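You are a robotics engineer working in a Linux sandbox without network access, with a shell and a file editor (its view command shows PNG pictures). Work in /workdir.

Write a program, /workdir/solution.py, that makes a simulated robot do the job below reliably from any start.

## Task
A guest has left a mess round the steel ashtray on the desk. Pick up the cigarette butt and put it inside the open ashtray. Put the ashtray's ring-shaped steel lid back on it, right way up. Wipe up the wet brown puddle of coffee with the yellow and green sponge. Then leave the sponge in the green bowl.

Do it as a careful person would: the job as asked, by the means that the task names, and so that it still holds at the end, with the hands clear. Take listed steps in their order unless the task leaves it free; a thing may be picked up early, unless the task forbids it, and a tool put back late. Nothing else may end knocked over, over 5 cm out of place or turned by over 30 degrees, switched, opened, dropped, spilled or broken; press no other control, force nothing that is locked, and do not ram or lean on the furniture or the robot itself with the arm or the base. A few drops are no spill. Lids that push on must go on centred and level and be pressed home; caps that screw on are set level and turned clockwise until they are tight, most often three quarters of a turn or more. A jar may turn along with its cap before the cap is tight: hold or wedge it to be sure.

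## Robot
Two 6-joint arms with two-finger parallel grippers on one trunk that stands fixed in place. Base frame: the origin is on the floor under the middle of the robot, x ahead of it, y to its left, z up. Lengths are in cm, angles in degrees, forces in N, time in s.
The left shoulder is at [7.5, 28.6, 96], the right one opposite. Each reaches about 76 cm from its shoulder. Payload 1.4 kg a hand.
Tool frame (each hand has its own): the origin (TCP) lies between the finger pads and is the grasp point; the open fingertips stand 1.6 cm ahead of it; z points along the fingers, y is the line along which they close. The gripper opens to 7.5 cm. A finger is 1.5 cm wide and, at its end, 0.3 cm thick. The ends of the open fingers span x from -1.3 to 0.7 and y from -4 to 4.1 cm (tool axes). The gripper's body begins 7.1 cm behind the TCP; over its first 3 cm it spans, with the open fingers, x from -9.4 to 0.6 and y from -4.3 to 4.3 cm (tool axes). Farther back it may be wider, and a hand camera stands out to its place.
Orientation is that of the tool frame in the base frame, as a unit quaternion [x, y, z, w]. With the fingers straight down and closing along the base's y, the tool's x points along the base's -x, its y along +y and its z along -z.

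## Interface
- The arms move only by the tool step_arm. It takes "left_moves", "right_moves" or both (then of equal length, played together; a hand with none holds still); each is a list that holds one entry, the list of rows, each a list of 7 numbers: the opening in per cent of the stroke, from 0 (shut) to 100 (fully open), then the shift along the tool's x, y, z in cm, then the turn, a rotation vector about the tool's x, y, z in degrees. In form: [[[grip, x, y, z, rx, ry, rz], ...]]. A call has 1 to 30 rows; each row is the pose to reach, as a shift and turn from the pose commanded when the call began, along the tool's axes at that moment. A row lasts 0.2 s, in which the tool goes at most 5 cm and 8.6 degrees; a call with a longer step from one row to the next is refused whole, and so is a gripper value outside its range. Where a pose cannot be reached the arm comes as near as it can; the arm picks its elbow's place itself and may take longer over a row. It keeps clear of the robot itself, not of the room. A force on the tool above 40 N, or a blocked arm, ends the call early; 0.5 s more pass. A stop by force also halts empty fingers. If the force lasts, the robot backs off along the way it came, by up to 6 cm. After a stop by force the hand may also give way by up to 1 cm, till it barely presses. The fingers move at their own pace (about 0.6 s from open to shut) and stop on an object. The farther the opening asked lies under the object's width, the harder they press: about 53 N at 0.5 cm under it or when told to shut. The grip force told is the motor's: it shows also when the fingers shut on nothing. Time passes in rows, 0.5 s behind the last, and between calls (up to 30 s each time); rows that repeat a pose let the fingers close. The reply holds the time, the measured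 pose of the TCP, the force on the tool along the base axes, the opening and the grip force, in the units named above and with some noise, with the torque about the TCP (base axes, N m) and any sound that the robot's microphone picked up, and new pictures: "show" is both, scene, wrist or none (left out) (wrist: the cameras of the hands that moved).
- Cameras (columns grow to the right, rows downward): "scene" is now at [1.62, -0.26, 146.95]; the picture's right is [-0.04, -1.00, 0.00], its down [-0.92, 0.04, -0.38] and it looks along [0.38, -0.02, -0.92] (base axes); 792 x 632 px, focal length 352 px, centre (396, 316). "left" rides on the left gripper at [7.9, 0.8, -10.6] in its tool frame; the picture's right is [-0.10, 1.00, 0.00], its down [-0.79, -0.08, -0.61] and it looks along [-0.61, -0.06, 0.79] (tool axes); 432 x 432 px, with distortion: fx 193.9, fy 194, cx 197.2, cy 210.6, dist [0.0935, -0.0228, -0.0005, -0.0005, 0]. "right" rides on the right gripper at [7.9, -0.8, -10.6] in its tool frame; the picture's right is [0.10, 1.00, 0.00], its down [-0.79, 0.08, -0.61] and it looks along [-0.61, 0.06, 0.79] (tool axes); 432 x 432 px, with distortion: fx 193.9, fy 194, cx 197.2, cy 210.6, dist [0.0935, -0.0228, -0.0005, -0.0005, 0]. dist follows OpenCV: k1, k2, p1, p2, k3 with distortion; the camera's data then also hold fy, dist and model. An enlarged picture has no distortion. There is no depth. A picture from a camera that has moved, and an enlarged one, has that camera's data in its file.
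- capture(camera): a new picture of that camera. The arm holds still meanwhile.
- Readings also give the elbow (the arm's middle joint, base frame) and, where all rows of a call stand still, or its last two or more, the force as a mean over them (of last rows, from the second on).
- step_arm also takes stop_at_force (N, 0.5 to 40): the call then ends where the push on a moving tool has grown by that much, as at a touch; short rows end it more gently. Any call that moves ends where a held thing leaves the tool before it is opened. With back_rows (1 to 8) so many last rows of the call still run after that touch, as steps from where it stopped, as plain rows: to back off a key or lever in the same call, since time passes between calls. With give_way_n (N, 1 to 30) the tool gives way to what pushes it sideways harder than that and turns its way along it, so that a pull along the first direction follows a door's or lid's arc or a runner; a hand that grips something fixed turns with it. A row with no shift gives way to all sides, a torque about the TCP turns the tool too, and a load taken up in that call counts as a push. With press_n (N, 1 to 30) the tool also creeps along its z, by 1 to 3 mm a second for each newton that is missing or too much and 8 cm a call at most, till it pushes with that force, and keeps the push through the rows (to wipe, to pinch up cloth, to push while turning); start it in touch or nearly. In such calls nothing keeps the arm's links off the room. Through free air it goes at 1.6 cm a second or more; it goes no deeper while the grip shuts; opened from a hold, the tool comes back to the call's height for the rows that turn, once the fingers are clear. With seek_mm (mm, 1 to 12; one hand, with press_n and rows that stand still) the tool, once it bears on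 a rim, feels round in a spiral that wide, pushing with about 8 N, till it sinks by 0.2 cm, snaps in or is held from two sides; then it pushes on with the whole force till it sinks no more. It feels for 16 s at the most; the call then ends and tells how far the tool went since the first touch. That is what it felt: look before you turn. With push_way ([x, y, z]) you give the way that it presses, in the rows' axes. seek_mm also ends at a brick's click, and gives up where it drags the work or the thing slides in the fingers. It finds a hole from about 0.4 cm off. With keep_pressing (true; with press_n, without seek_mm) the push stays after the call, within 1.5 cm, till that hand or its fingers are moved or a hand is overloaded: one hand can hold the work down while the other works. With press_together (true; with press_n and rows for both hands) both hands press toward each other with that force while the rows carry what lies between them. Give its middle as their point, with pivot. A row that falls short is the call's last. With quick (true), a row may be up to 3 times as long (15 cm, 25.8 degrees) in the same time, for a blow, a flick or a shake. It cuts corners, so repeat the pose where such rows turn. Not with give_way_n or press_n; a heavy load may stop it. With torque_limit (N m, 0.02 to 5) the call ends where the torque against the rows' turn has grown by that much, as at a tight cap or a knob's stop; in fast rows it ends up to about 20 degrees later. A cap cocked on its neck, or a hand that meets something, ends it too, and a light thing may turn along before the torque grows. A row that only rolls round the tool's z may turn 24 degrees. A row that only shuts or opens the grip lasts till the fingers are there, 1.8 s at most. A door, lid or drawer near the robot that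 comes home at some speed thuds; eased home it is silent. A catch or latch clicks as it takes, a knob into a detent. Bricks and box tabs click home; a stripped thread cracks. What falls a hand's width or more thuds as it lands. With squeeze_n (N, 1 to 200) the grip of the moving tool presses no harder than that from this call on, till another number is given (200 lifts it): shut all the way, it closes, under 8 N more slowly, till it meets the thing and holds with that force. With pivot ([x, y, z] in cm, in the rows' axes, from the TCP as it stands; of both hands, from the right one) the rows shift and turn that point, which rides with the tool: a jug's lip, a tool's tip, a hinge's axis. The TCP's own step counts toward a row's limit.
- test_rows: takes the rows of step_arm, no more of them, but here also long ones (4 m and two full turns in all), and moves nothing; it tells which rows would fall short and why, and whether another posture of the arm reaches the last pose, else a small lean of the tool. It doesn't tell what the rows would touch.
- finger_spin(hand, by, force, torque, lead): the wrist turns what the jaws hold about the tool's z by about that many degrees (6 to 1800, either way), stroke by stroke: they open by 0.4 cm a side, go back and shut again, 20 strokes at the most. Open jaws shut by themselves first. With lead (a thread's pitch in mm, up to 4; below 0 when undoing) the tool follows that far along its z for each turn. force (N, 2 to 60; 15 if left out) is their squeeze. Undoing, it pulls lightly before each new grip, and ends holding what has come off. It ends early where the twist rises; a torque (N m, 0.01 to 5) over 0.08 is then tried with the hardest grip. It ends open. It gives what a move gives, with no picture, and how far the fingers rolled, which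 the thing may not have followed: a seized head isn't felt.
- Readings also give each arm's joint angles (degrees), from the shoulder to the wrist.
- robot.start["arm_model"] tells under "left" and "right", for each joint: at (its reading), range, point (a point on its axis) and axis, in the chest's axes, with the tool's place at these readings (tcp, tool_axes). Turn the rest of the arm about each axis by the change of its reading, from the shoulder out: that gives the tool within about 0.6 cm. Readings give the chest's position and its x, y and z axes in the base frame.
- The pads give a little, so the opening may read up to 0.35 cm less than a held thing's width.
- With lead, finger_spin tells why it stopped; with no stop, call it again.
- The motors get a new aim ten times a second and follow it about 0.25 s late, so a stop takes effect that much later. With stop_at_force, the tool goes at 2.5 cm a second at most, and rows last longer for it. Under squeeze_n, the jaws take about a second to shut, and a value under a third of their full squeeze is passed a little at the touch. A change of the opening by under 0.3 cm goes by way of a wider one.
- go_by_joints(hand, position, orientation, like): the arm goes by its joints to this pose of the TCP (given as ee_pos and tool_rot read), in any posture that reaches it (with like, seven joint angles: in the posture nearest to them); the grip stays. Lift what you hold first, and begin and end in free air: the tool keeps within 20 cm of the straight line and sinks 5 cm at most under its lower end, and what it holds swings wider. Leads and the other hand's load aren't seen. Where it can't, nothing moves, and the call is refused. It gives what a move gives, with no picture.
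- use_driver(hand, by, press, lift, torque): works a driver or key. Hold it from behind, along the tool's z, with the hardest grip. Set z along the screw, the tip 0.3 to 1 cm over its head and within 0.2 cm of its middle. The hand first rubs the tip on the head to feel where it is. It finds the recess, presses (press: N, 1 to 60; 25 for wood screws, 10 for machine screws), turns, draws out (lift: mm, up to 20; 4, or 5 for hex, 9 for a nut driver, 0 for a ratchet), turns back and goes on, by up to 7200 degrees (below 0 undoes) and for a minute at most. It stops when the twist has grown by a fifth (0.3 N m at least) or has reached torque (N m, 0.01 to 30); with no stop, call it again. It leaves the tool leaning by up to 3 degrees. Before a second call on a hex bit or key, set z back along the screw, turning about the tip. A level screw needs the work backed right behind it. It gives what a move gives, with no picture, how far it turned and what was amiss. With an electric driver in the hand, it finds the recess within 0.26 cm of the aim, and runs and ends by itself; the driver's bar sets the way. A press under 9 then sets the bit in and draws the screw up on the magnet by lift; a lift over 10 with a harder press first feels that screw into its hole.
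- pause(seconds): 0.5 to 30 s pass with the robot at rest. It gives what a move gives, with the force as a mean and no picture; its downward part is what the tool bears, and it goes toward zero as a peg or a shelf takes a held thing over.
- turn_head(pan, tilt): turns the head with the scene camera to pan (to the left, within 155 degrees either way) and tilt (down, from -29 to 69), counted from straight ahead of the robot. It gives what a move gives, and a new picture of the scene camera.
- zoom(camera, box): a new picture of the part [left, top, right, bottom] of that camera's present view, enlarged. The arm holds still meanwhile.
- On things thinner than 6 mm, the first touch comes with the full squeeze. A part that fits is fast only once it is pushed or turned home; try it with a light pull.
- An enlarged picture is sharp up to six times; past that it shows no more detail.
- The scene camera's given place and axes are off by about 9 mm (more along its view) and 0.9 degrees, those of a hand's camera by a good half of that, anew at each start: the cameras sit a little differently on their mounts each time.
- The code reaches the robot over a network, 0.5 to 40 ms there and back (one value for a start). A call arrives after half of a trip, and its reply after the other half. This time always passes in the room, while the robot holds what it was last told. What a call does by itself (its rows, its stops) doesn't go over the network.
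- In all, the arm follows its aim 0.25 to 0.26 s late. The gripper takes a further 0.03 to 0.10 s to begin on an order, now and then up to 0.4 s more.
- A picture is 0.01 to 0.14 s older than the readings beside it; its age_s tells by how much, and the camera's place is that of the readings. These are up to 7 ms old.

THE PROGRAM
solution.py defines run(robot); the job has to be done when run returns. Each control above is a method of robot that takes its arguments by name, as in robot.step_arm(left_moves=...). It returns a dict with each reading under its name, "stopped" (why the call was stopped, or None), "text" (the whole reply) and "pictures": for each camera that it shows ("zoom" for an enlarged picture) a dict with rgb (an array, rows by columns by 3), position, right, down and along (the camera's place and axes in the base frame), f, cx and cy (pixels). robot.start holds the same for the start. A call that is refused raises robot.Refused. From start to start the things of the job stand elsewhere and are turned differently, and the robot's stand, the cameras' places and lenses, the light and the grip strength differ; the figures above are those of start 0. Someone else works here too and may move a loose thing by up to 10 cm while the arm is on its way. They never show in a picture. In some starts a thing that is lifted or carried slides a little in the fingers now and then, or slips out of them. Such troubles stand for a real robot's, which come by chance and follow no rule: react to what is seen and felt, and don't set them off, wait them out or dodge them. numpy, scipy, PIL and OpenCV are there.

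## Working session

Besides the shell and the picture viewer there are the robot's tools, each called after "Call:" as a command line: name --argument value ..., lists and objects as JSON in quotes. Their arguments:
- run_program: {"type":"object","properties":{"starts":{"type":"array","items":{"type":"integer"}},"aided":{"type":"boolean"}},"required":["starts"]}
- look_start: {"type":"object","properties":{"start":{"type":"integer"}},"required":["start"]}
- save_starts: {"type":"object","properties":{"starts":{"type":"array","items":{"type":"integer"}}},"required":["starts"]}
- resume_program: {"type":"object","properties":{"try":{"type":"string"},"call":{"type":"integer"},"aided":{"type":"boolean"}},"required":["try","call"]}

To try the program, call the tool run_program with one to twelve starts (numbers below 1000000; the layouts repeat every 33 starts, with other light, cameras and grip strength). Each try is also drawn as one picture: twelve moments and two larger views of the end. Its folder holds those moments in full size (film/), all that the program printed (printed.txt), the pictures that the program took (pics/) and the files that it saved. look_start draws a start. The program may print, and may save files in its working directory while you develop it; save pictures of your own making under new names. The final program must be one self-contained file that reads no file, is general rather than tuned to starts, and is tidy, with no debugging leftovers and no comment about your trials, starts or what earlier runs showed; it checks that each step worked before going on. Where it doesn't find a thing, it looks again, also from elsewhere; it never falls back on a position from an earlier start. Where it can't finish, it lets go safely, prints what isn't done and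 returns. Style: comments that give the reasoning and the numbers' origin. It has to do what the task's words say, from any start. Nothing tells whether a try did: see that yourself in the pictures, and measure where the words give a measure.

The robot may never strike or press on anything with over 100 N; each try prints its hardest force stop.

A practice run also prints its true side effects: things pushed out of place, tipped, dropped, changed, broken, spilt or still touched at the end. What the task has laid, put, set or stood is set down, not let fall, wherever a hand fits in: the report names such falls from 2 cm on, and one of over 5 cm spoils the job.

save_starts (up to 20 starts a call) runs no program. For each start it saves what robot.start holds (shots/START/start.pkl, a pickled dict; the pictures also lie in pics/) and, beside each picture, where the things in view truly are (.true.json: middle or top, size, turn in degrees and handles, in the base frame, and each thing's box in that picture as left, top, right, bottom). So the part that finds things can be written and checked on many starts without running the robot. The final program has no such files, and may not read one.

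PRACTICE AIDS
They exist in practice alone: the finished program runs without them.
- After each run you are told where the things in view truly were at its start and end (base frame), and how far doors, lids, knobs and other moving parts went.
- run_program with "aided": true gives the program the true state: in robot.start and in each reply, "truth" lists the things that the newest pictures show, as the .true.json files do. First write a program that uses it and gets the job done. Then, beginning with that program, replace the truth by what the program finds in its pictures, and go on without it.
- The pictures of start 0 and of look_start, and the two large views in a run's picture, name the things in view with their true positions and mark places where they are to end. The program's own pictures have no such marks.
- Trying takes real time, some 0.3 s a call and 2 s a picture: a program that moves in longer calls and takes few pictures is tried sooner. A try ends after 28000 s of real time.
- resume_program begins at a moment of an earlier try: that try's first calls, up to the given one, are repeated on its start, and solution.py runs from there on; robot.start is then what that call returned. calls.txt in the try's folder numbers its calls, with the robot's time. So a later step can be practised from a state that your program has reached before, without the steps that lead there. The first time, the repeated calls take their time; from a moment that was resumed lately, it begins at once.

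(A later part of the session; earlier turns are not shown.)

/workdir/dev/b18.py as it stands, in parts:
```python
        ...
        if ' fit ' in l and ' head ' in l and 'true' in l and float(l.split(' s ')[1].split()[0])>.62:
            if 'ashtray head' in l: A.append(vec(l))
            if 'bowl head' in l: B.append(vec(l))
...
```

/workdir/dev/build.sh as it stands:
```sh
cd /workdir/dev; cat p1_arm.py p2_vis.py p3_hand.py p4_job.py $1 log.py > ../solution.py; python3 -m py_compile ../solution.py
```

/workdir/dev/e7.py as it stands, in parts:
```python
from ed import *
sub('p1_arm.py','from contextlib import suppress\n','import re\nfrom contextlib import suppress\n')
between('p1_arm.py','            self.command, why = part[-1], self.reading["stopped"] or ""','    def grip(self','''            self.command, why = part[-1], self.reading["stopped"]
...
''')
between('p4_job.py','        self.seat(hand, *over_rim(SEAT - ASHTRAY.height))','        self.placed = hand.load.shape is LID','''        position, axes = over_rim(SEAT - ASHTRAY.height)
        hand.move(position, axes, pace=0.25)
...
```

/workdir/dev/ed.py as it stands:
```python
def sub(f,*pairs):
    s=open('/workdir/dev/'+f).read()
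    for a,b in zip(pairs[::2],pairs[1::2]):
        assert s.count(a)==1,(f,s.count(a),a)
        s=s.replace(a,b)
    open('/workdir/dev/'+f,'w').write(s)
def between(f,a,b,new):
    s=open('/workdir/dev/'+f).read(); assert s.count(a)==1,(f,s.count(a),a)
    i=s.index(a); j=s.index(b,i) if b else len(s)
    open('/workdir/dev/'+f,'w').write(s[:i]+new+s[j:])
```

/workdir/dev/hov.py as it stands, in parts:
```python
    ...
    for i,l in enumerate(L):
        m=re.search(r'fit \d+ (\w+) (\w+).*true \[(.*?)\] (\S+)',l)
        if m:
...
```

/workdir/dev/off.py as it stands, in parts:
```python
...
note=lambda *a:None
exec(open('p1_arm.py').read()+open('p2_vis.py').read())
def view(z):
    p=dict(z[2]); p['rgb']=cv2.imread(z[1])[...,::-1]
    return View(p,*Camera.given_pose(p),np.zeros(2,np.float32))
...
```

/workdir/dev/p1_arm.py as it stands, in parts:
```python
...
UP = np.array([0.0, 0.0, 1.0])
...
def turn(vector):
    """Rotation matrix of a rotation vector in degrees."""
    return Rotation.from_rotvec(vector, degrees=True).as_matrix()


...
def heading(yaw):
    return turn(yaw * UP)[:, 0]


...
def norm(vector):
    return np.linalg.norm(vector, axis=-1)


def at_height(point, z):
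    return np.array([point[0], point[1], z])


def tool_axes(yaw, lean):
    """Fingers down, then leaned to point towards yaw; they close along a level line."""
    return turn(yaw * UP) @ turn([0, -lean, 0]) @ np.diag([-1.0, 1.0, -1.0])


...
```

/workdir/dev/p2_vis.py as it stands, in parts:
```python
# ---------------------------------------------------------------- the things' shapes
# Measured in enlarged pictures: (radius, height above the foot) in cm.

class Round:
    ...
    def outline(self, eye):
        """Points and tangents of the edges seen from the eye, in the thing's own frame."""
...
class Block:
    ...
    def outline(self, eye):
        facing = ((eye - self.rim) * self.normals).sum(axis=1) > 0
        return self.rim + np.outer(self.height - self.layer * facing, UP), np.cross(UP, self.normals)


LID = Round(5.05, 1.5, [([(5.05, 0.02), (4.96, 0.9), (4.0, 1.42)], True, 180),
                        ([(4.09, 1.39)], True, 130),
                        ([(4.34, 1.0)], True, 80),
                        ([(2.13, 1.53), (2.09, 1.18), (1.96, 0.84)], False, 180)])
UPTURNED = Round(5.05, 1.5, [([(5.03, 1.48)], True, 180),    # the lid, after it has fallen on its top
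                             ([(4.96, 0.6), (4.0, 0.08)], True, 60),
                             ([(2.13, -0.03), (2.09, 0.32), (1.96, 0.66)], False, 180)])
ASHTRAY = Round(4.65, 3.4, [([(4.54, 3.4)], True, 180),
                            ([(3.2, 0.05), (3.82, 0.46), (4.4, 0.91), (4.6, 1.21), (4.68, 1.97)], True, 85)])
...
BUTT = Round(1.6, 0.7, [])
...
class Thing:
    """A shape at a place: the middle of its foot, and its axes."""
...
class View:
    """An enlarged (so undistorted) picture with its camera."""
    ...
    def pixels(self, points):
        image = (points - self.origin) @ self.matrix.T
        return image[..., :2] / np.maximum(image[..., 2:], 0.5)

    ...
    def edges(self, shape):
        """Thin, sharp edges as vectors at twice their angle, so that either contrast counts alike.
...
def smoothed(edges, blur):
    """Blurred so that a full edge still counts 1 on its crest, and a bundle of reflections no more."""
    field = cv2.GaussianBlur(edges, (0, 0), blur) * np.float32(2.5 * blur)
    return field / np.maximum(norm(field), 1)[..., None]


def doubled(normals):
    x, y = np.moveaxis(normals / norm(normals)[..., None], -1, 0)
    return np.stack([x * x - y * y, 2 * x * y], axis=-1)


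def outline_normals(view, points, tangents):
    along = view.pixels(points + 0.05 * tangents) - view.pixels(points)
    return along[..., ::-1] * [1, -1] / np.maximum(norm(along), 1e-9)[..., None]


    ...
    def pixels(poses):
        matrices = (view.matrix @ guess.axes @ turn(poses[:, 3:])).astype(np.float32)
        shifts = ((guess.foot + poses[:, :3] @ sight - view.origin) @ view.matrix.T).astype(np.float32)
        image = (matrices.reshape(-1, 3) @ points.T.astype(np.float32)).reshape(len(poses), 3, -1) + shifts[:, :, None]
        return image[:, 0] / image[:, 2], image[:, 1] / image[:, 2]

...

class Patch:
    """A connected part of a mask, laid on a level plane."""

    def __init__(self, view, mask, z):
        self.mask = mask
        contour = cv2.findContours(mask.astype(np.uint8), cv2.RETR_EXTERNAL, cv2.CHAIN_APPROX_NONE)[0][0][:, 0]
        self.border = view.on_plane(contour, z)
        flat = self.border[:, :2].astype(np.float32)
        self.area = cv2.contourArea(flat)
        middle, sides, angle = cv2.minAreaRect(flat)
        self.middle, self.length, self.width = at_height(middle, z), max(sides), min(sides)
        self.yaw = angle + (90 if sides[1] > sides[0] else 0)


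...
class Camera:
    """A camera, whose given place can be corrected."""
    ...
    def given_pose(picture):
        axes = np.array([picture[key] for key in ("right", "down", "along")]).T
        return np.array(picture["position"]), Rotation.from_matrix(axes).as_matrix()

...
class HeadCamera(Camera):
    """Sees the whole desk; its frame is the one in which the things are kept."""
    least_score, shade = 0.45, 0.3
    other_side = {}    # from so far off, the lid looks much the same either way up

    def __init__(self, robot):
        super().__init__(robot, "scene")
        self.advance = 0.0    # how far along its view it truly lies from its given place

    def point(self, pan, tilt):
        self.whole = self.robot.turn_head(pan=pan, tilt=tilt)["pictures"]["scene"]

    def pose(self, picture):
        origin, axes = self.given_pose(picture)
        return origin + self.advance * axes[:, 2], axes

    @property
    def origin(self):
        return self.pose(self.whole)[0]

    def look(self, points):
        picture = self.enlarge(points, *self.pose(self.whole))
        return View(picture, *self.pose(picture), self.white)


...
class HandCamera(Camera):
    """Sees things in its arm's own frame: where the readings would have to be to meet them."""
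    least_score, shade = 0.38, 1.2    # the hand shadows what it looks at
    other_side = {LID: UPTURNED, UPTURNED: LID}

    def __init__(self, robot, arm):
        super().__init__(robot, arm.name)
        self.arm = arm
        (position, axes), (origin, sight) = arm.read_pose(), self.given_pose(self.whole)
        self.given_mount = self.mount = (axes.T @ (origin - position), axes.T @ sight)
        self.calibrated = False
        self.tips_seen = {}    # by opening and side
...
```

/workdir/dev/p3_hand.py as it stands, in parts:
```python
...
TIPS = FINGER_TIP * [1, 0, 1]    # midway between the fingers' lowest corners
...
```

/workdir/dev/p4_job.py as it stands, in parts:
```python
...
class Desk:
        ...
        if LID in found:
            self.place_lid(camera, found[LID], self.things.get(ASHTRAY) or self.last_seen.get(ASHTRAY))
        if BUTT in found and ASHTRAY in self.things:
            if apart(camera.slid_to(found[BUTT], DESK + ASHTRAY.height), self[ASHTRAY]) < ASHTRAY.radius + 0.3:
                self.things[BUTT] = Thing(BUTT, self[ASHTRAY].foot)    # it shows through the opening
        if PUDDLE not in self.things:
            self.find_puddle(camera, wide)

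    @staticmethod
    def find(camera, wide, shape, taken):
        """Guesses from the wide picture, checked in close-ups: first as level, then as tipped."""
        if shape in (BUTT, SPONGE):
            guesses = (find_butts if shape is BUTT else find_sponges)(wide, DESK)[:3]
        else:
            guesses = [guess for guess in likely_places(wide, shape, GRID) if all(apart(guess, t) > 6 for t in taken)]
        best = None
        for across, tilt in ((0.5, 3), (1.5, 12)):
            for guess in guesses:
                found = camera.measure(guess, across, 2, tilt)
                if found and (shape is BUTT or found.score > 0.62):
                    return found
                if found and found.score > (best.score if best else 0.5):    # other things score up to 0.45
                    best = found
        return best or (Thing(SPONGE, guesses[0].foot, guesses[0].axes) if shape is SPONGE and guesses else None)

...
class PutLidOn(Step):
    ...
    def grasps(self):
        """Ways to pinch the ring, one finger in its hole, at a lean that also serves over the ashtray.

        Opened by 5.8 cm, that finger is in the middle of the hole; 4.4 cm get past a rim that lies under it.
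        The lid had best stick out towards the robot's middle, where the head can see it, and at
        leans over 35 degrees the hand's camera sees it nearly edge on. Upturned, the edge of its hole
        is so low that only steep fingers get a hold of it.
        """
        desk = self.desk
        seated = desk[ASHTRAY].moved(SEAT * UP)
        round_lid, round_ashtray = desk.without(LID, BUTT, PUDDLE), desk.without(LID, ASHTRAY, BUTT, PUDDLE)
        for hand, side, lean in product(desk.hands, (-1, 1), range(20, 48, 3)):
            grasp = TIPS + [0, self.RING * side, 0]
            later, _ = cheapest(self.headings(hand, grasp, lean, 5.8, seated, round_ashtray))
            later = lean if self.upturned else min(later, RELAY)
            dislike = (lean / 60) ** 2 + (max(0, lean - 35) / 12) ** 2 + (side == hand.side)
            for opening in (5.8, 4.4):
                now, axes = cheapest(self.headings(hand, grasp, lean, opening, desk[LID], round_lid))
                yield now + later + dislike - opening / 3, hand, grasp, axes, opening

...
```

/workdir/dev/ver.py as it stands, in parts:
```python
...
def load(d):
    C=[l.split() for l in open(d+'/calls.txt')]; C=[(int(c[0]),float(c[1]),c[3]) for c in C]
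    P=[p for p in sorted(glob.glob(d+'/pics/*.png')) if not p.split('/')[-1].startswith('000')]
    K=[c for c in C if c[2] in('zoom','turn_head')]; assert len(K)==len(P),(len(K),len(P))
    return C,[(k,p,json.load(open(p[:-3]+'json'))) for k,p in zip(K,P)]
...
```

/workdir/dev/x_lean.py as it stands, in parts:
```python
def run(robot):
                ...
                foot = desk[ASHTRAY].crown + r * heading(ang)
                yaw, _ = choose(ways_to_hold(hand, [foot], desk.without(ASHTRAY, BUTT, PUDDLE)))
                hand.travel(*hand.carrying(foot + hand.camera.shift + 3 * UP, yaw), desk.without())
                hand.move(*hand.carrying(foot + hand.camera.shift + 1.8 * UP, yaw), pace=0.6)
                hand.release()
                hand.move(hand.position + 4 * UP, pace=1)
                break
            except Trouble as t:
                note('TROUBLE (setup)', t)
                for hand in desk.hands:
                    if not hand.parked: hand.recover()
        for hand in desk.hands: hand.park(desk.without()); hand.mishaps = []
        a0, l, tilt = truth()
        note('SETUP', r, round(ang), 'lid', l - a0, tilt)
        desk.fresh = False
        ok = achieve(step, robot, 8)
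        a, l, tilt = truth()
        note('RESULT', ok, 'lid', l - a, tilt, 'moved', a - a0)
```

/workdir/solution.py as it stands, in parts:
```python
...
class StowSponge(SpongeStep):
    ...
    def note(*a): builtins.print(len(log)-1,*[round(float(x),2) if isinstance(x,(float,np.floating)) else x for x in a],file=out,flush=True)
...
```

```bash
cd /workdir/dev; python3 - <<'E'
import glob,re,numpy as np
vec=lambda l:[np.array([float(x) for x in m.replace(',',' ').split()]) for m in re.findall(r'\[([-\d. e,]+)\]',l)]
G={'head':[],'hand':[]};B={'head':[],'hand':[]}
for f in glob.glob('../runs/045*/notes.txt'):
    for l in open(f):
        if ' fit ' in l and ' lid ' in l and 'true' in l:
            v=vec(l); s=float(l.split(' s ')[1].split()[0]); cam=l.split()[4]
            if np.linalg.norm(v[1])>10:
                (G if np.linalg.norm((v[0]-v[3])[:2])<3 else B)[cam].append(s)
for c in G: print(c,'good',sorted(G[c])[:70],len(G[c]),'\n bad',sorted(B[c])[-15:])
E
```

```text
head good [0.27, 0.29, 0.37, 0.41, 0.42, 0.42, 0.43, 0.43, 0.43, 0.43, 0.44, 0.44, 0.44, 0.44, 0.44, 0.44, 0.45, 0.45, 0.46, 0.46, 0.46, 0.47, 0.5, 0.5, 0.52, 0.52, 0.52, 0.53, 0.53, 0.53, 0.55, 0.55, 0.57, 0.58, 0.58, 0.59, 0.59, 0.59, 0.6, 0.6, 0.61, 0.62, 0.63, 0.63, 0.63, 0.64, 0.64, 0.64, 0.65, 0.65, 0.65, 0.65, 0.65, 0.66, 0.66, 0.66, 0.66, 0.66, 0.67, 0.67, 0.68, 0.68, 0.68, 0.68, 0.68, 0.68, 0.69, 0.69, 0.7, 0.7] 91 
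 bad [0.28, 0.29, 0.3, 0.32, 0.35, 0.37, 0.43, 0.43, 0.44, 0.44, 0.45, 0.45, 0.46, 0.46, 0.46]
hand good [0.43, 0.46, 0.49, 0.5, 0.5, 0.51, 0.52, 0.52, 0.52, 0.53, 0.53, 0.54, 0.54, 0.54, 0.54, 0.55, 0.55, 0.55, 0.55, 0.56, 0.56, 0.56, 0.57, 0.58, 0.58, 0.58, 0.58, 0.58, 0.58, 0.58, 0.58, 0.58, 0.59, 0.59, 0.59, 0.59, 0.59, 0.59, 0.59, 0.59, 0.59, 0.6, 0.6, 0.6, 0.6, 0.6, 0.6, 0.61, 0.61, 0.61, 0.61, 0.61, 0.61, 0.61, 0.61, 0.61, 0.61, 0.61, 0.62, 0.62, 0.62, 0.62, 0.62, 0.62, 0.62, 0.62, 0.62, 0.62, 0.63, 0.63] 111 
 bad [0.55, 0.55, 0.56, 0.56, 0.6, 0.61, 0.61, 0.62, 0.62, 0.63, 0.63, 0.67, 0.7, 0.72, 0.73]
```

```bash
cd /workdir/dev; cat > e8.py <<'E'
from ed import *
sub('p2_vis.py','''class Patch:''','''def leaning_lid(view, ashtray):
    """Of the poses in which the lid can lean on the ashtray, the one whose outline matches best."""
    field, lids = smoothed(view.edges(LID), 1.3), []
    for yaw, away in product(range(0, 360, 4), np.arange(4, 9.5, 0.35)):
        axes = turn((33 - 1.4 * away) * heading(yaw + 90))    # a straight-line fit to how it rests on the rim
        foot = ashtray.foot + away * heading(yaw) + LID.radius * norm(axes[:2, 2]) * UP
        points, tangents = (part @ axes.T for part in LID.outline(axes.T @ (view.origin - foot)))
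        found = cv2.remap(field, view.pixels(foot + points[None]).astype(np.float32), None, cv2.INTER_LINEAR)[0]
        score = (found * doubled(outline_normals(view, foot + points, tangents))).sum(axis=1).mean()
        lids.append(Thing(LID, foot, axes, score))
    return max(lids, key=lambda lid: lid.score)


class Patch:''',
'''    other_side = {}    # from so far off''','''    most_tipped = 90
    other_side = {}    # from so far off''',
'''    other_side = {LID: UPTURNED''','''    most_tipped = 12    # its slanting view of the room has many a curve that a tipped ring would fit
    other_side = {LID: UPTURNED''')
sub('p4_job.py','''    @staticmethod
    def find(camera, wide, shape, taken):''','''    def find(self, camera, wide, shape, taken):''',
'''        best = None
        for across''','''        if shape is LID and ASHTRAY in self.last_seen:    # it may have slipped on its way there
            guesses = sorted(guesses + [leaning_lid(wide, self.last_seen[ASHTRAY])], key=lambda guess: -guess.score)
        best = None
        for across''',
'''                if found and (shape is BUTT or found.score > 0.62):
                    return found
                if found and found.score > (best''','''                if not found or found.tilt > guess.tilt + camera.most_tipped:
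                    continue
                if shape is BUTT or found.score > 0.62:
                    return found
                if found.score > (best''',
'''first as level, then as tipped."""''','''first as they are, then as tipped."""''',
'''        for hand, side, lean in product(desk.hands, (-1, 1), range(20, 48, 3)):
            grasp = TIPS + [0, self.RING * side, 0]
''','''        deeper = 0.6 * (desk[LID].tilt > 15)    # the side of a leaning lid has no support, and sinks when pinched
        for hand, side, lean in product(desk.hands, (-1, 1), range(20, 48, 3)):
            grasp = TIPS + [0, self.RING * side, 0] + deeper * UP @ tool_axes(0, lean)
''')
E
python3 e8.py; python3 - <<'E'
import pickle,cv2,numpy as np,time
s=''.join(open(f).read() for f in ('p1_arm.py','p2_vis.py')); exec(s)
np.set_printoptions(precision=2,suppress=True)
import glob,re
for f in sorted(glob.glob('../runs/045*/notes.txt')):
    N=open(f).read().splitlines(); L=pickle.load(open(f.replace('notes.txt','log.pkl'),'rb'))
    adv=float([l for l in N if 'advance' in l][0].split()[-1])
    ash=None
    for l in N:
        if ' ashtray head' in l and float(l.split(' s ')[1].split()[0])>0.66: ash=np.array([float(x) for x in re.findall(r'\[(.*?)\]',l)[0].split()])
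        if 'SETUP' in l:
            c=int(l.split()[0])
            while L[c][0]!='turn_head': c+=1
            p=L[c+1][2]['pictures']['zoom']; p['rgb']=cv2.imdecode(p['png'],1)
            o,A=Camera.given_pose(p); v=View(p,o+adv*A[:,2],A,np.zeros(2))
            t=time.time(); g=leaning_lid(v,Thing(ASHTRAY,at_height(ash,75)))
            print(f[12:20],l[l.index('lid'):],'->',g.foot-ash,round(g.score,2),round(time.time()-t,2))
E
```

```text
start200 lid [-7.  -2.2  0.9] 22 -> [-6.87 -1.97  1.87] 0.58 0.64
start200 lid [-1.6 -4.9  1.1] 26 -> [-1.45 -4.47  2.27] 0.55 0.61
start200 lid [ 6.9 -3.6  0.9] 22 -> [ 7.71 -2.8   1.37] 0.51 0.68
start201 lid [-17.8 -15.4   1.9] 3 -> [ 4.25 -0.9   1.83] 0.14 0.62
start201 lid [-1.5  1.6  2. ] 12 -> [-3.91  0.83  1.9 ] 0.18 0.6
start201 lid [-17.  -16.1   2. ] 4 -> [ 4.42 -1.61  1.41] 0.13 0.67
start207 lid [ 3.2 -4.1  1.1] 26 -> [ 2.89 -3.7   2.23] 0.52 0.57
start207 lid [1.3 0.4 2.1] 11 -> [4.   0.   2.13] 0.21 0.55
start207 lid [-3.3 -5.8  1. ] 24 -> [-3.23 -5.59  2.07] 0.62 0.61
start24/ lid [-5.   3.9  1. ] 24 -> [-4.4   3.7   1.69] 0.59 0.58
start24/ lid [-3.9  3.3  1.2] 26 -> [-3.33  2.8   1.79] 0.58 0.59
start24/ lid [-3.1  4.2  1.1] 26 -> [-2.43  3.61  1.85] 0.59 0.58
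start27/ lid [-2.9  7.5  0.8] 22 -> [-2.32  7.13  1.48] 0.5 0.57
start27/ lid [1.  0.2 2.1] 8 -> [ 4.09 -1.49  2.28] 0.21 0.6
start27/ lid [-11.1  -0.2  -1. ] 0 -> [-9.16  1.29  1.74] 0.14 0.63
start57/ lid [6.8 5.8 0.8] 21 -> [ 5.39 -0.38  2.17] 0.39 0.6
start57/ lid [-1.7 -1.1  2.1] 11 -> [ 0.69 -3.94  2.35] 0.14 0.57
start57/ lid [ 0.6 -0.9  4.3] 62 -> [ 6.2  -1.78  2.36] 0.18 0.53
start64/ lid [-6.   1.3  1. ] 24 -> [-5.62  1.2   1.94] 0.63 0.61
start64/ lid [-0.3 -4.9  1.2] 26 -> [ 0.16 -4.7   2.27] 0.54 0.57
start64/ lid [ -9.7 -13.2   2. ] 4 -> [-4.   0.   1.9] 0.13 0.55
start86/ lid [-2.8  7.9  0.8] 21 -> [-2.53  7.8   1.69] 0.62 0.6
start86/ lid [3.2 4.1 1.1] 26 -> [3.63 3.51 1.83] 0.59 0.57
start86/ lid [ 6.5 -4.4  0.8] 22 -> [ 6.35 -4.61  1.93] 0.55 0.58
```

```bash
cd /workdir/dev; python3 - <<'E'
from ed import *
sub('x_lean.py',"                note('TROUBLE (setup)', t)\n","                note('TROUBLE (setup)', t)\n                if isinstance(t, OutOfReach): ang += 150\n")
E
sh build.sh x_lean.py; grep -c leaning_lid ../solution.py
```

```text
2
```

Call:
run_program --starts '[200,11,207,201,27,101,69,64]' --aided true

```text
start 200: the program ran to its end; ended at 497 s after 368 calls; force stops 0; side effects: sponge was laid on the spill, not wiped over it; picture: runs/046_start200/film.png
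truly, at the start (base frame, cm): cigarette butt middle [47.2, -13.3, 75.4], turned 76.0 degrees; corner ashtray middle [53.3, -23.8, 76.7], turned 17.0 degrees; corner ashtray lid middle [34.2, -6.2, 75.7], turned 143.0 degrees; sponge middle [33.1, 11.8, 76.6]; slop bowl middle [53.5, 18.0, 78.5], turned 111.0 degrees; middle desk drawer middle [48.0, -1.5, 63.8], slid to 0.0 (shut 0.0, open 29.0)
truly, at the end (base frame, cm): cigarette butt middle [47.2, -13.3, 75.4], turned 76.0 degrees; corner ashtray middle [53.5, -21.4, 76.7], turned -2.0 degrees; corner ashtray lid middle [53.4, -21.3, 78.3], turned 58.0 degrees; sponge middle [33.1, 11.8, 76.6]; slop bowl middle [53.5, 18.0, 78.5], turned 111.0 degrees; yellow flask middle [3.7, -60.7, 82.8], turned 180.0 degrees; right desk drawer middle [48.4, -41.2, 64.1], slid to 0.0 (shut 0.0, open 29.0)
truly, parts that move: middle desk drawer slides from 0 (shut) to 290 (open) mm: 0 at the start, 0 to 0 on the way, 0 at the end; right desk drawer slides from 0 (shut) to 290 (open) mm: 0 at the start, 0 to 0 on the way, 0 at the end

start 11: the program ran to its end; ended at 614 s after 425 calls; force stops 0; side effects: sponge was laid on the spill, not wiped over it; picture: runs/046_start11/film.png
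truly, at the start (base frame, cm): cigarette butt middle [40.8, -18.2, 75.4], turned -110.0 degrees; corner ashtray middle [52.9, -11.6, 76.7], turned -120.0 degrees; corner ashtray lid middle [39.6, 11.2, 75.7], turned -117.0 degrees; sponge middle [42.1, 32.7, 76.6]; slop bowl middle [67.3, 28.5, 78.7], turned 158.0 degrees
truly, at the end (base frame, cm): cigarette butt middle [40.8, -18.2, 75.4], turned -110.0 degrees; corner ashtray middle [53.4, -12.4, 76.7], turned -127.0 degrees; corner ashtray lid middle [53.6, -12.4, 78.3], turned 165.0 degrees; sponge middle [42.1, 32.7, 76.6]; slop bowl middle [67.3, 28.5, 78.7], turned 158.0 degrees; flask cap middle [8.7, -50.7, 92.6], turned 180.0 degrees; yellow flask middle [8.7, -50.7, 82.8], turned 180.0 degrees; talc bottle middle [2.6, -60.9, 78.3], turned -130.0 degrees; black flip-top case middle [1.2, -65.9, 75.7], turned 180.0 degrees
truly, parts that move: right desk drawer slides from 0 (shut) to 290 (open) mm: 0 at the start, 0 to 0 on the way, 0 at the end; socket switch turns from -7 (shut) to 7 (open) degrees: -7 at the start, -7 to -7 on the way, -7 at the end; middle desk drawer slides from 0 (shut) to 290 (open) mm: 0 at the start, 0 to 0 on the way, 0 at the end; black case lid turns from 0 (shut) to 120 (open) degrees: -0 at the start, -0 to -0 on the way, -0 at the end

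start 207: the program ran to its end; ended at 485 s after 341 calls; force stops 0; side effects: sponge was laid on the spill, not wiped over it; picture: runs/046_start207/film.png
truly, at the start (base frame, cm): cigarette butt middle [40.6, -28.0, 75.4], turned -125.0 degrees; corner ashtray middle [62.8, -12.3, 76.7], turned 91.0 degrees; corner ashtray lid middle [44.2, 4.9, 75.7], turned -32.0 degrees; sponge middle [41.8, 26.8, 76.6]; slop bowl middle [67.7, 28.3, 78.7], turned 100.0 degrees; yellow flask middle [13.7, -55.7, 82.8], turned 180.0 degrees; lid middle [7.6, -65.9, 84.0], turned -130.0 degrees; crumpled tissue middle [11.4, -63.4, 73.9], its own corners [[9.7, -59.6, 76.3], [13.9, -59.4, 73.8], [14.9, -65.7, 75.7], [11.1, -66.8, 77.2]], 55% lying open; talc bottle middle [7.6, -65.9, 78.3], turned -130.0 degrees; black case lid middle [6.2, -70.9, 80.8], turned to -0.0 degrees (shut 0.0, open 120.0); black flip-top case middle [6.2, -70.9, 75.7], turned 180.0 degrees
truly, at the end (base frame, cm): cigarette butt middle [40.6, -28.0, 75.4], turned -125.0 degrees; corner ashtray middle [62.2, -11.9, 76.7], turned 92.0 degrees; corner ashtray lid middle [62.3, -11.8, 78.3], turned 85.0 degrees; sponge middle [41.8, 26.8, 76.6]; slop bowl middle [67.7, 28.3, 78.7], turned 100.0 degrees; flask cap middle [13.7, -55.7, 92.6], turned 180.0 degrees; yellow flask middle [13.7, -55.7, 82.8], turned 180.0 degrees
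truly, parts that move: black case lid turns from 0 (shut) to 120 (open) degrees: -0 at the start, -0 to -0 on the way, -0 at the end; right desk drawer slides from 0 (shut) to 290 (open) mm: 0 at the start, 0 to 0 on the way, 0 at the end; middle desk drawer slides from 0 (shut) to 290 (open) mm: 0 at the start, 0 to 0 on the way, 0 at the end; socket switch turns from -7 (shut) to 7 (open) degrees: -7 at the start, -7 to -7 on the way, -7 at the end

start 201: the program ran to its end; ended at 584 s after 425 calls; force stops 0; side effects: sponge was laid on the spill, not wiped over it; picture: runs/046_start201/film.png
truly, at the start (base frame, cm): cigarette butt middle [49.0, -21.8, 75.4], turned -25.0 degrees; corner ashtray middle [66.5, -21.1, 76.7], turned 169.0 degrees; corner ashtray lid middle [41.5, -13.0, 75.7], turned -178.0 degrees; sponge middle [39.2, 14.7, 76.6]; slop bowl middle [51.6, 14.2, 78.5], turned -90.0 degrees; middle desk drawer middle [53.0, -11.5, 63.8], slid to 0.0 (shut 0.0, open 29.0)
truly, at the end (base frame, cm): cigarette butt middle [49.0, -21.8, 75.4], turned -25.0 degrees; corner ashtray middle [66.5, -21.4, 76.7], turned 177.0 degrees; corner ashtray lid middle [66.6, -21.3, 78.3], turned 92.0 degrees; sponge middle [39.2, 14.7, 76.6]; slop bowl middle [51.6, 14.2, 78.5], turned -90.0 degrees; yellow flask middle [8.7, -70.7, 82.8], turned 180.0 degrees
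truly, parts that move: middle desk drawer slides from 0 (shut) to 290 (open) mm: 0 at the start, 0 to 0 on the way, 0 at the end; right desk drawer slides from 0 (shut) to 290 (open) mm: 0 at the start, 0 to 0 on the way, 0 at the end

start 27: the program ran to its end; ended at 384 s after 281 calls; force stops 0; side effects: sponge was laid on the spill, not wiped over it; picture: runs/046_start27/film.png
truly, at the start (base frame, cm): cigarette butt middle [40.3, -8.5, 75.4], turned 10.0 degrees; corner ashtray middle [39.7, -17.9, 76.7], turned 170.0 degrees; corner ashtray lid middle [33.1, 1.6, 75.7], turned -97.0 degrees; sponge middle [39.5, 22.1, 76.6]; slop bowl middle [63.2, 15.3, 78.5], turned -9.0 degrees; middle desk drawer middle [48.0, 3.5, 63.8], slid to 0.0 (shut 0.0, open 29.0)
truly, at the end (base frame, cm): cigarette butt middle [39.4, -6.5, 75.4], turned 48.0 degrees; corner ashtray middle [47.7, -15.5, 76.7], turned 158.0 degrees; corner ashtray lid middle [47.8, -15.6, 78.3], turned -75.0 degrees; sponge middle [39.5, 22.1, 76.6]; slop bowl middle [63.2, 15.3, 78.5], turned -9.0 degrees; yellow flask middle [3.7, -55.7, 82.8], turned -180.0 degrees; crumpled tissue middle [1.4, -63.4, 73.9], its own corners [[-0.3, -59.6, 76.3], [3.9, -59.4, 73.8], [4.9, -65.7, 75.7], [1.1, -66.8, 77.2]], 55% lying open; right desk drawer middle [48.4, -36.2, 64.1], slid to 0.0 (shut 0.0, open 29.0); talc bottle middle [-2.4, -65.9, 78.3], turned -130.0 degrees
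truly, parts that move: middle desk drawer slides from 0 (shut) to 290 (open) mm: 0 at the start, 0 to 0 on the way, 0 at the end; right desk drawer slides from 0 (shut) to 290 (open) mm: 0 at the start, 0 to 0 on the way, 0 at the end; socket switch turns from -7 (shut) to 7 (open) degrees: -7 at the start, -7 to -7 on the way, -7 at the end

start 101: the program ran to its end; ended at 461 s after 343 calls; force stops 0; side effects: sponge was laid on the spill, not wiped over it; picture: runs/046_start101/film.png
truly, at the start (base frame, cm): cigarette butt middle [47.2, -13.3, 75.4], turned 76.0 degrees; corner ashtray middle [53.3, -23.8, 76.7], turned 17.0 degrees; corner ashtray lid middle [34.2, -6.2, 75.7], turned 143.0 degrees; sponge middle [33.1, 11.8, 76.6]; slop bowl middle [53.5, 18.0, 78.5], turned 111.0 degrees; middle desk drawer middle [48.0, -1.5, 63.8], slid to 0.0 (shut 0.0, open 29.0)
truly, at the end (base frame, cm): cigarette butt middle [47.2, -13.3, 75.4], turned 76.0 degrees; corner ashtray middle [54.6, -24.1, 76.7], turned 8.0 degrees; corner ashtray lid middle [54.7, -24.0, 78.3], turned 178.0 degrees; sponge middle [33.1, 11.8, 76.6]; slop bowl middle [53.5, 18.0, 78.5], turned 111.0 degrees; yellow flask middle [3.7, -60.7, 82.8], turned 180.0 degrees; right desk drawer middle [48.4, -41.2, 64.1], slid to 0.0 (shut 0.0, open 29.0)
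truly, parts that move: middle desk drawer slides from 0 (shut) to 290 (open) mm: 0 at the start, 0 to 0 on the way, 0 at the end; right desk drawer slides from 0 (shut) to 290 (open) mm: 0 at the start, 0 to 0 on the way, 0 at the end

start 69: the program ran to its end; ended at 483 s after 506 calls; force stops 0; side effects: sponge was laid on the spill, not wiped over it; picture: runs/046_start69/film.png
truly, at the start (base frame, cm): cigarette butt middle [49.0, -21.8, 75.4], turned -25.0 degrees; corner ashtray middle [66.5, -21.1, 76.7], turned 169.0 degrees; corner ashtray lid middle [41.5, -13.0, 75.7], turned -178.0 degrees; sponge middle [39.2, 14.7, 76.6]; slop bowl middle [51.6, 14.2, 78.5], turned -90.0 degrees; middle desk drawer middle [53.0, -11.5, 63.8], slid to 0.0 (shut 0.0, open 29.0)
truly, at the end (base frame, cm): cigarette butt middle [49.0, -21.8, 75.4], turned -25.0 degrees; corner ashtray middle [66.7, -22.5, 76.7], turned 174.0 degrees; corner ashtray lid middle [71.0, -20.1, 77.9], turned -164.0 degrees; sponge middle [39.2, 14.7, 76.6]; slop bowl middle [51.6, 14.2, 78.5], turned -90.0 degrees; yellow flask middle [8.7, -70.7, 82.8], turned 180.0 degrees
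truly, parts that move: middle desk drawer slides from 0 (shut) to 290 (open) mm: 0 at the start, 0 to 0 on the way, 0 at the end; right desk drawer slides from 0 (shut) to 290 (open) mm: 0 at the start, 0 to 0 on the way, 0 at the end

start 64: the program ran to its end; ended at 370 s after 271 calls; force stops 0; side effects: sponge was laid on the spill, not wiped over it; picture: runs/046_start64/film.png
truly, at the start (base frame, cm): cigarette butt middle [36.2, -26.7, 75.4], turned 168.0 degrees; corner ashtray middle [58.6, -23.0, 76.7], turned 122.0 degrees; corner ashtray lid middle [38.9, -12.5, 75.7], turned 122.0 degrees; sponge middle [39.1, 19.5, 76.6]; slop bowl middle [63.1, 23.3, 78.7], turned -177.0 degrees
truly, at the end (base frame, cm): cigarette butt middle [36.2, -26.7, 75.4], turned 168.0 degrees; corner ashtray middle [59.2, -23.4, 76.7], turned 117.0 degrees; corner ashtray lid middle [59.3, -23.4, 78.3], turned -109.0 degrees; sponge middle [39.1, 19.5, 76.6]; slop bowl middle [63.1, 23.3, 78.7], turned -177.0 degrees; yellow flask middle [8.7, -60.7, 82.8], turned 180.0 degrees
truly, parts that move: right desk drawer slides from 0 (shut) to 290 (open) mm: 0 at the start, 0 to 0 on the way, 0 at the end; middle desk drawer slides from 0 (shut) to 290 (open) mm: 0 at the start, 0 to 0 on the way, 0 at the end; socket switch turns from -7 (shut) to 7 (open) degrees: -7 at the start, -7 to -7 on the way, -7 at the end
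```

```bash
cd /workdir/dev; grep "TROUBLE\|RESULT\|SETUP" ../runs/046*/notes.txt | sed 's#../runs/046_start##; s#/notes.txt##' | cut -c1-100
```

```text
101:21 TROUBLE (setup) a thing seems to have been moved
101:43 TROUBLE (setup) stopped in row 6 (right hand): the held thing left the tool; the commanded po
101:65 TROUBLE (setup) stopped in row 6 (right hand): the held thing left the tool; the commanded po
101:98 SETUP 6.35 303 lid [ 3.2 -4.   1.1] 26
101:161 RESULT True lid [0.  0.1 1.6] 0 moved [0.1 0.  0. ]
101:192 SETUP 1.57 12 lid [1.4 0.5 2.1] 11
101:252 RESULT True lid [0.2 0.  1.6] 0 moved [0. 0. 0.]
101:281 SETUP 6.57 115 lid [-2.7  4.6  1.1] 26
101:343 RESULT True lid [0.1 0.1 1.6] 0 moved [ 0.2 -0.1  0. ]
11:22 TROUBLE (setup) a thing seems to have been moved
11:54 SETUP 7.95 129 lid [-5.3  6.3  0.8] 21
11:113 RESULT True lid [0.1 0.  1.6] 0 moved [-0.2 -0.1  0. ]
11:143 SETUP 2.18 219 lid [-2.1 -0.9  2.1] 13
11:168 TROUBLE stopped in row 6 (right hand): the held thing left the tool; the commanded pose is no
11:211 TROUBLE stopped in row 6 (right hand): the held thing left the tool; the commanded pose is no
11:243 TROUBLE stopped in row 9 (right hand): the held thing left the tool; the commanded pose is no
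11:310 RESULT True lid [0.1 0.  1.6] 0 moved [ 0.6 -0.4  0. ]
11:338 SETUP 5.22 257 lid [-1.4 -5.   1.1] 26
11:370 TROUBLE stopped in row 11 (right hand): the held thing left the tool; the commanded pose is n
11:425 RESULT True lid [0.2 0.  1.6] 0 moved [0. 0. 0.]
200:42 SETUP 6.69 202 lid [-6.6 -2.   1. ] 23
200:80 TROUBLE stopped in row 9 (right hand): the held thing left the tool; the commanded pose is no
200:137 RESULT True lid [-0.1 -0.1  1.6] 0 moved [0.2 2.1 0. ]
200:166 SETUP 2.18 258 lid [-1.2 -2.7  1.9] 15
200:282 RESULT True lid [-0.1  0.1  1.6] 0 moved [-0.2  0.1  0. ]
200:310 SETUP 7.46 341 lid [ 6.5 -2.1  0.9] 23
200:368 RESULT True lid [-0.1  0.1  1.6] 0 moved [-0.1  0.1  0. ]
201:32 TROUBLE (setup) no pose of the hand will do
201:47 SETUP 6.91 199 lid [-7.5 -1.2  0.9] 22
201:76 TROUBLE no pose of the hand will do
201:149 RESULT True lid [-0.1  0.   1.6] 0 moved [-0.1  0.   0. ]
201:180 SETUP 1.43 159 lid [-0.9  0.8  2.1] 11
201:250 RESULT True lid [0.1 0.  1.6] 0 moved [-0.2  0.1  0. ]
201:274 TROUBLE (setup) no pose of the hand will do
201:291 SETUP 8.43 161 lid [-8.3  2.3  0.8] 21
201:323 TROUBLE stopped in row 15 (right hand): the held thing left the tool; the commanded pose is 
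201:351 TROUBLE the fingers did not get round the lid's ring
201:425 RESULT True lid [0.1 0.1 1.6] 0 moved [1.3 0.  0. ]
207:42 SETUP 7.07 310 lid [ 3.5 -4.3  1.1] 25
207:99 RESULT True lid [0.1 0.  1.6] 0 moved [-0.5  0.6  0. ]
207:127 SETUP 0.99 344 lid [ 1.2 -0.1  2.1] 11
207:202 RESULT True lid [0.1 0.1 1.6] 0 moved [0.2 0.  0. ]
207:232 SETUP 8.35 242 lid [-3.5 -5.5  1. ] 24
207:341 RESULT True lid [0.1 0.1 1.6] 0 moved [-0.1  0.1  0. ]
27:41 SETUP 7.78 110 lid [-8.5  4.6 -0.6] 4
27:63 TROUBLE stopped in row 9 (right hand): the held thing left the tool; the commanded pose is now
27:124 RESULT True lid [0.1 0.  1.6] 0 moved [ 1.1 -0.8  0. ]
27:153 SETUP 1.27 360 lid [1.2 0.  2.2] 9
27:204 RESULT True lid [0.  0.2 1.6] 0 moved [0.1 0.2 0. ]
27:230 SETUP 6.73 177 lid [-7.3  0.   0.9] 23
27:281 RESULT True lid [ 0.1 -0.1  1.6] 0 moved [0.2 0.1 0. ]
64:41 SETUP 5.72 171 lid [-5.8  1.1  1.1] 24
64:95 RESULT True lid [ 0.  -0.1  1.6] 0 moved [0. 0. 0.]
64:125 SETUP 4.32 276 lid [ 0.2 -4.9  1.2] 26
64:179 RESULT True lid [0.1 0.  1.6] 0 moved [0.2 0.1 0. ]
64:200 TROUBLE (setup) no pose of the hand will do
64:217 SETUP 7.97 495 lid [-6.1  5.5  0.8] 21
64:271 RESULT True lid [0.1 0.  1.6] 0 moved [0. 0. 0.]
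69:33 TROUBLE (setup) no pose of the hand will do
69:49 SETUP 8.39 462 lid [-2.5  8.8  0.7] 21
69:71 TROUBLE the fingers did not get hold
69:139 RESULT True lid [0.1 0.  1.6] 0 moved [ 0.5 -1.3  0. ]
69:167 SETUP 2.33 29 lid [4.3 2.4 1.2] 26
69:181 TROUBLE no pose of the hand will do
69:195 TROUBLE no pose of the hand will do
69:209 TROUBLE no pose of the hand will do
69:223 TROUBLE no pose of the hand will do
69:237 TROUBLE no pose of the hand will do
69:251 TROUBLE no pose of the hand will do
69:265 TROUBLE no pose of the hand will do
69:279 TROUBLE no pose of the hand will do
69:294 RESULT False lid [4.3 2.4 1.2] 26 moved [0. 0. 0.]
69:308 TROUBLE (setup) no pose of the hand will do
69:322 TROUBLE (setup) no pose of the hand will do
69:336 TROUBLE (setup) no pose of the hand will do
69:350 TROUBLE (setup) no pose of the hand will do
69:364 TROUBLE (setup) no pose of the hand will do
69:378 TROUBLE (setup) no pose of the hand will do
69:379 SETUP 6.02 1006 lid [4.3 2.4 1.2] 26
69:393 TROUBLE no pose of the hand will do
69:407 TROUBLE no pose of the hand will do
69:421 TROUBLE no pose of the hand will do
69:435 TROUBLE no pose of the hand will do
69:449 TROUBLE no pose of the hand will do
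69:463 TROUBLE no pose of the hand will do
69:477 TROUBLE no pose of the hand will do
69:491 TROUBLE no pose of the hand will do
69:506 RESULT False lid [4.3 2.4 1.2] 26 moved [0. 0. 0.]
```

```bash
cd /workdir/dev; awk '$1>=176 && $1<=236' ../runs/046_start200/notes.txt | grep -v "bowl\|sponge\|puddle\|side\|cost" | cut -c1-140 | tail -32; echo; awk '$1>=244 && $1<=296' ../runs/046_start207/notes.txt | grep -v "bowl\|sponge\|puddle\|side\|cost" | cut -c1-140 | tail -28
```

```text
188    lower 80.17 [-0.07 -0.06 80.16] [-0.99 -0.47  2.5 ]
189   fit 76 lid hand [ 53.1  -24.21  78.01] n [ -5.7  -12.78] d [ 0.25  0.11 -0.09] s 0.55 true [52.6, -24.4, 78.7] 14
189 sight [ 53.1  -24.21  78.01] shift [-0.18  1.25  1.69] sag [-2.82  0.33 -0.15]
189 lid off [ 0.3   0.15 -0.31]
190 take 3.46 [ 53.76 -21.44  80.07] [-1.14 -0.24  1.74]
192   fit 77 lid hand [ 53.29 -24.33  79.49] n [ -2.91 -11.18] d [ 0.35 -0.15  0.04] s 0.6 true [52.8, -24.5, 80.1] 12
192 load [-0.24 -3.26  1.4 ] [-0.37  0.06 -0.93] 3.46
199   fit 79 ashtray head [ 52.92 -22.12  75.58] n [-0.94 -0.39] d [-0.33  0.23  0.58] s 0.74 true [53.6, -21.7, 76.7] 0
200 lid on?
203   fit 81 lid hand [ 52.97 -21.    83.73] n [0.39 0.47] d [ 0.02 -0.   -0.01] s 0.6 true [52.6, -21.2, 84.5] 1
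203 load [-0.26 -3.27  1.41] [-0.38  0.07 -0.92] 3.42
204   fit 82 lid head [ 53.35 -22.3   82.44] n [-0.91  1.65] d [ 0.21 -0.05  0.41] s 0.34 true [52.6, -21.2, 84.5] 1
206   fit 83 ashtray hand [ 53.49 -21.62  75.14] n [ 2.54 -1.29] d [ 0.39 -0.55 -1.56] s 0.63 true [53.6, -21.7, 76.7] 0
206 sight [ 53.49 -21.62  75.14] shift [0.36 0.62 0.13] sag [-2.82  0.33 -0.15]
207   fit 84 ashtray head [ 53.17 -22.27  74.91] n [0.48 0.13] d [-0.11  0.05 -0.09] s 0.63 true [53.6, -21.7, 76.7] 0
208   fit 85 lid head [ 52.68 -21.83  82.72] n [0.64 0.33] d [ 0.05 -0.18  0.41] s 0.31 true [52.6, -21.0, 84.0] 1
210   fit 86 lid hand [ 53.46 -21.54  80.02] n [0.26 0.09] d [ 0.02 -0.01 -0.01] s 0.6 true [53.1, -21.5, 80.8] 1
210 load [-0.28 -3.28  1.43] [-0.37  0.06 -0.93] 3.42
211   fit 87 lid head [ 53.23 -22.35  79.35] n [1.   0.57] d [ 0.12 -0.18  0.25] s 0.32 true [53.0, -21.5, 80.8] 1
218   fit 88 lid head [ 53.28 -22.59  79.65] n [0.63 0.9 ] d [ 0.03 -0.23  0.42] s 0.32 true [53.2, -21.8, 80.9] 1
219 down [-0.21  0.01 -0.09] [-2.99 -0.86  1.91]
220 down [ 0.05  0.06 -0.18] [-4.28 -1.08  3.16]
228   fit 90 lid head [ 53.18 -22.44  77.88] n [-5.72 -1.51] d [-2.17  0.96  2.88] s 0.63 true [53.3, -21.8, 78.7] 6
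229   fit 91 ashtray head [30.57 10.29 77.55] n [-1.03  0.92] d [-0.98 -1.31  2.55] s 0.29 true [53.6, -21.7, 76.7] 0
230   fit 92 ashtray head [30.39 10.28 77.81] n [17.02  8.8 ] d [-1.16 -1.32  2.81] s 0.32 true [53.6, -21.7, 76.7] 0
232   fit 94 lid head [ 53.26 -22.47  77.78] n [-5.86 -1.49] d [ 0.07 -0.03 -0.1 ] s 0.67 true [53.3, -21.8, 78.7] 6
232 lid on? [-0.22 -0.06  3.05] 6.06
232 plan lid right [0.45 3.5  1.6 ] [  3.09  42.1   91.07  21.32   9.64 -15.07]
234   fit 95 lid hand [ 53.7  -21.53  78.01] n [-5.35 -1.54] d [ 0.28  0.23 -0.96] s 0.69 true [53.3, -21.8, 78.7] 6
234 sight [ 53.78 -21.54  78.  ] shift [ 0.72  0.84 -0.05] sag [-2.92 -0.19 -0.17]
236   fit 96 lid hand [ 53.75 -21.49  77.99] n [-5.95 -0.84] d [-0.03  0.05 -0.01] s 0.65 true [53.3, -21.8, 78.7] 6
236 sight [ 53.74 -21.44  78.03] shift [ 0.68  0.95 -0.02] sag [-2.26 -0.17 -0.14]

263   fit 92 ashtray head [ 62.9  -11.42  75.2 ] n [-0.61 -0.35] d [-0.15  0.08  0.2 ] s 0.79 true [62.3, -12.0, 76.7] 0
264 lid on?
267   fit 94 lid hand [ 62.55 -11.85  82.74] n [-0.15  0.06] d [0.01 0.02 0.01] s 0.52 true [62.2, -12.6, 82.5] 1
267 load [0.16 3.26 1.43] [-0.51  0.   -0.86] 3.42
268   fit 95 lid head [ 62.84 -12.07  81.93] n [-0.45  0.52] d [-0.18 -0.62 -0.31] s 0.55 true [62.2, -12.6, 82.5] 1
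268 offset [-0.49 -0.52  7.24] was [-0.01  0.02  7.24]
270   fit 96 ashtray hand [ 62.25 -11.31  76.07] n [ 2.72 -0.15] d [-0.79  0.02  0.57] s 0.61 true [62.3, -12.0, 76.7] 0
270 sight [ 62.25 -11.31  76.07] shift [-0.62  0.16  1.07] sag [0.07 4.66 0.13]
271   fit 97 ashtray head [ 63.01 -11.47  74.99] n [ 0.05 -0.08] d [-0.02  0.01 -0.01] s 0.75 true [62.3, -12.0, 76.7] 0
272   fit 98 lid head [ 63.41 -11.55  81.23] n [-0.28  0.56] d [-0.3  -0.09 -0.33] s 0.57 true [62.6, -12.0, 81.9] 1
272 offset [0.07 0.   6.56] was [0.68 0.02 6.56]
274   fit 99 lid hand [ 62.98 -11.25  80.05] n [-0.29  0.08] d [-0.02 -0.01  0.01] s 0.54 true [62.6, -12.0, 79.8] 1
274 load [0.17 3.26 1.41] [-0.51  0.01 -0.86] 3.42
275   fit 100 lid head [ 63.16 -11.52  79.19] n [-0.35 -0.1 ] d [ 0.17 -0.08 -0.07] s 0.53 true [62.6, -12.0, 79.7] 1
275 offset [ 0.06 -0.03  4.26] was [-0.04  0.05  4.26]
276 down [0.36 0.13 0.91] [-1.68 -0.54  3.87]
277 down [0.44 0.08 0.89] [-0.51 -0.37  5.45]
285   fit 102 lid head [ 64.1  -11.44  77.69] n [ 7.04 -0.57] d [-2.45  0.41  2.69] s 0.67 true [63.0, -11.9, 78.8] 8
287   fit 104 lid head [ 63.96 -11.41  77.85] n [ 7.36 -0.49] d [-0.14  0.03  0.16] s 0.7 true [63.0, -11.9, 78.8] 8
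287 lid on? [0.75 0.1  3.05] 7.4
287 plan lid right [0.45 3.5  1.6 ] [16.32 58.   65.93 18.88 -9.21 14.48]
289   fit 105 lid hand [ 63.1  -11.1   79.12] n [ 9.04 -0.79] d [-0.57  0.02  0.28] s 0.65 true [63.0, -11.9, 78.8] 8
289 sight [ 63.32 -11.14  79.1 ] shift [-0.46  0.24  1.05] sag [-0.66  3.1   0.11]
291   fit 106 lid hand [ 63.42 -11.41  79.09] n [ 7.24 -0.13] d [ 0.1  -0.27 -0.01] s 0.64 true [63.0, -11.9, 78.8] 8
291 sight [ 63.41 -11.38  79.11] shift [-0.37 -0.    1.06] sag [-0.29  3.13  0.1 ]
294    lower 81.31 [-0.04  0.16 81.4 ] [2.98 0.53 1.56]
295    lower 81.11 [-0.06  0.19 81.3 ] [ 0.39 -0.03  1.82]
296    lower 80.91 [-0.08  0.16 81.06] [-1.84 -0.76  2.11]
```

```bash
cd /workdir/dev; sh build.sh; cat res.py | head -40
```

```text
import sys,glob,pickle,numpy as np,re
for d in sorted(glob.glob('/workdir/runs/%s_*'%sys.argv[1]),key=lambda d:int(d.split('start')[1])):
    T=[re.sub(r'stopped in row \d+ \(\w+ hand\): |; the commanded.*','',l.strip().replace('TROUBLE ',''))[:50] for l in open(d+'/notes.txt') if 'TROUBLE' in l or 'PRINT' in l or 'Error' in l]
    print(d[14:],'; '.join(T[:14]))
```

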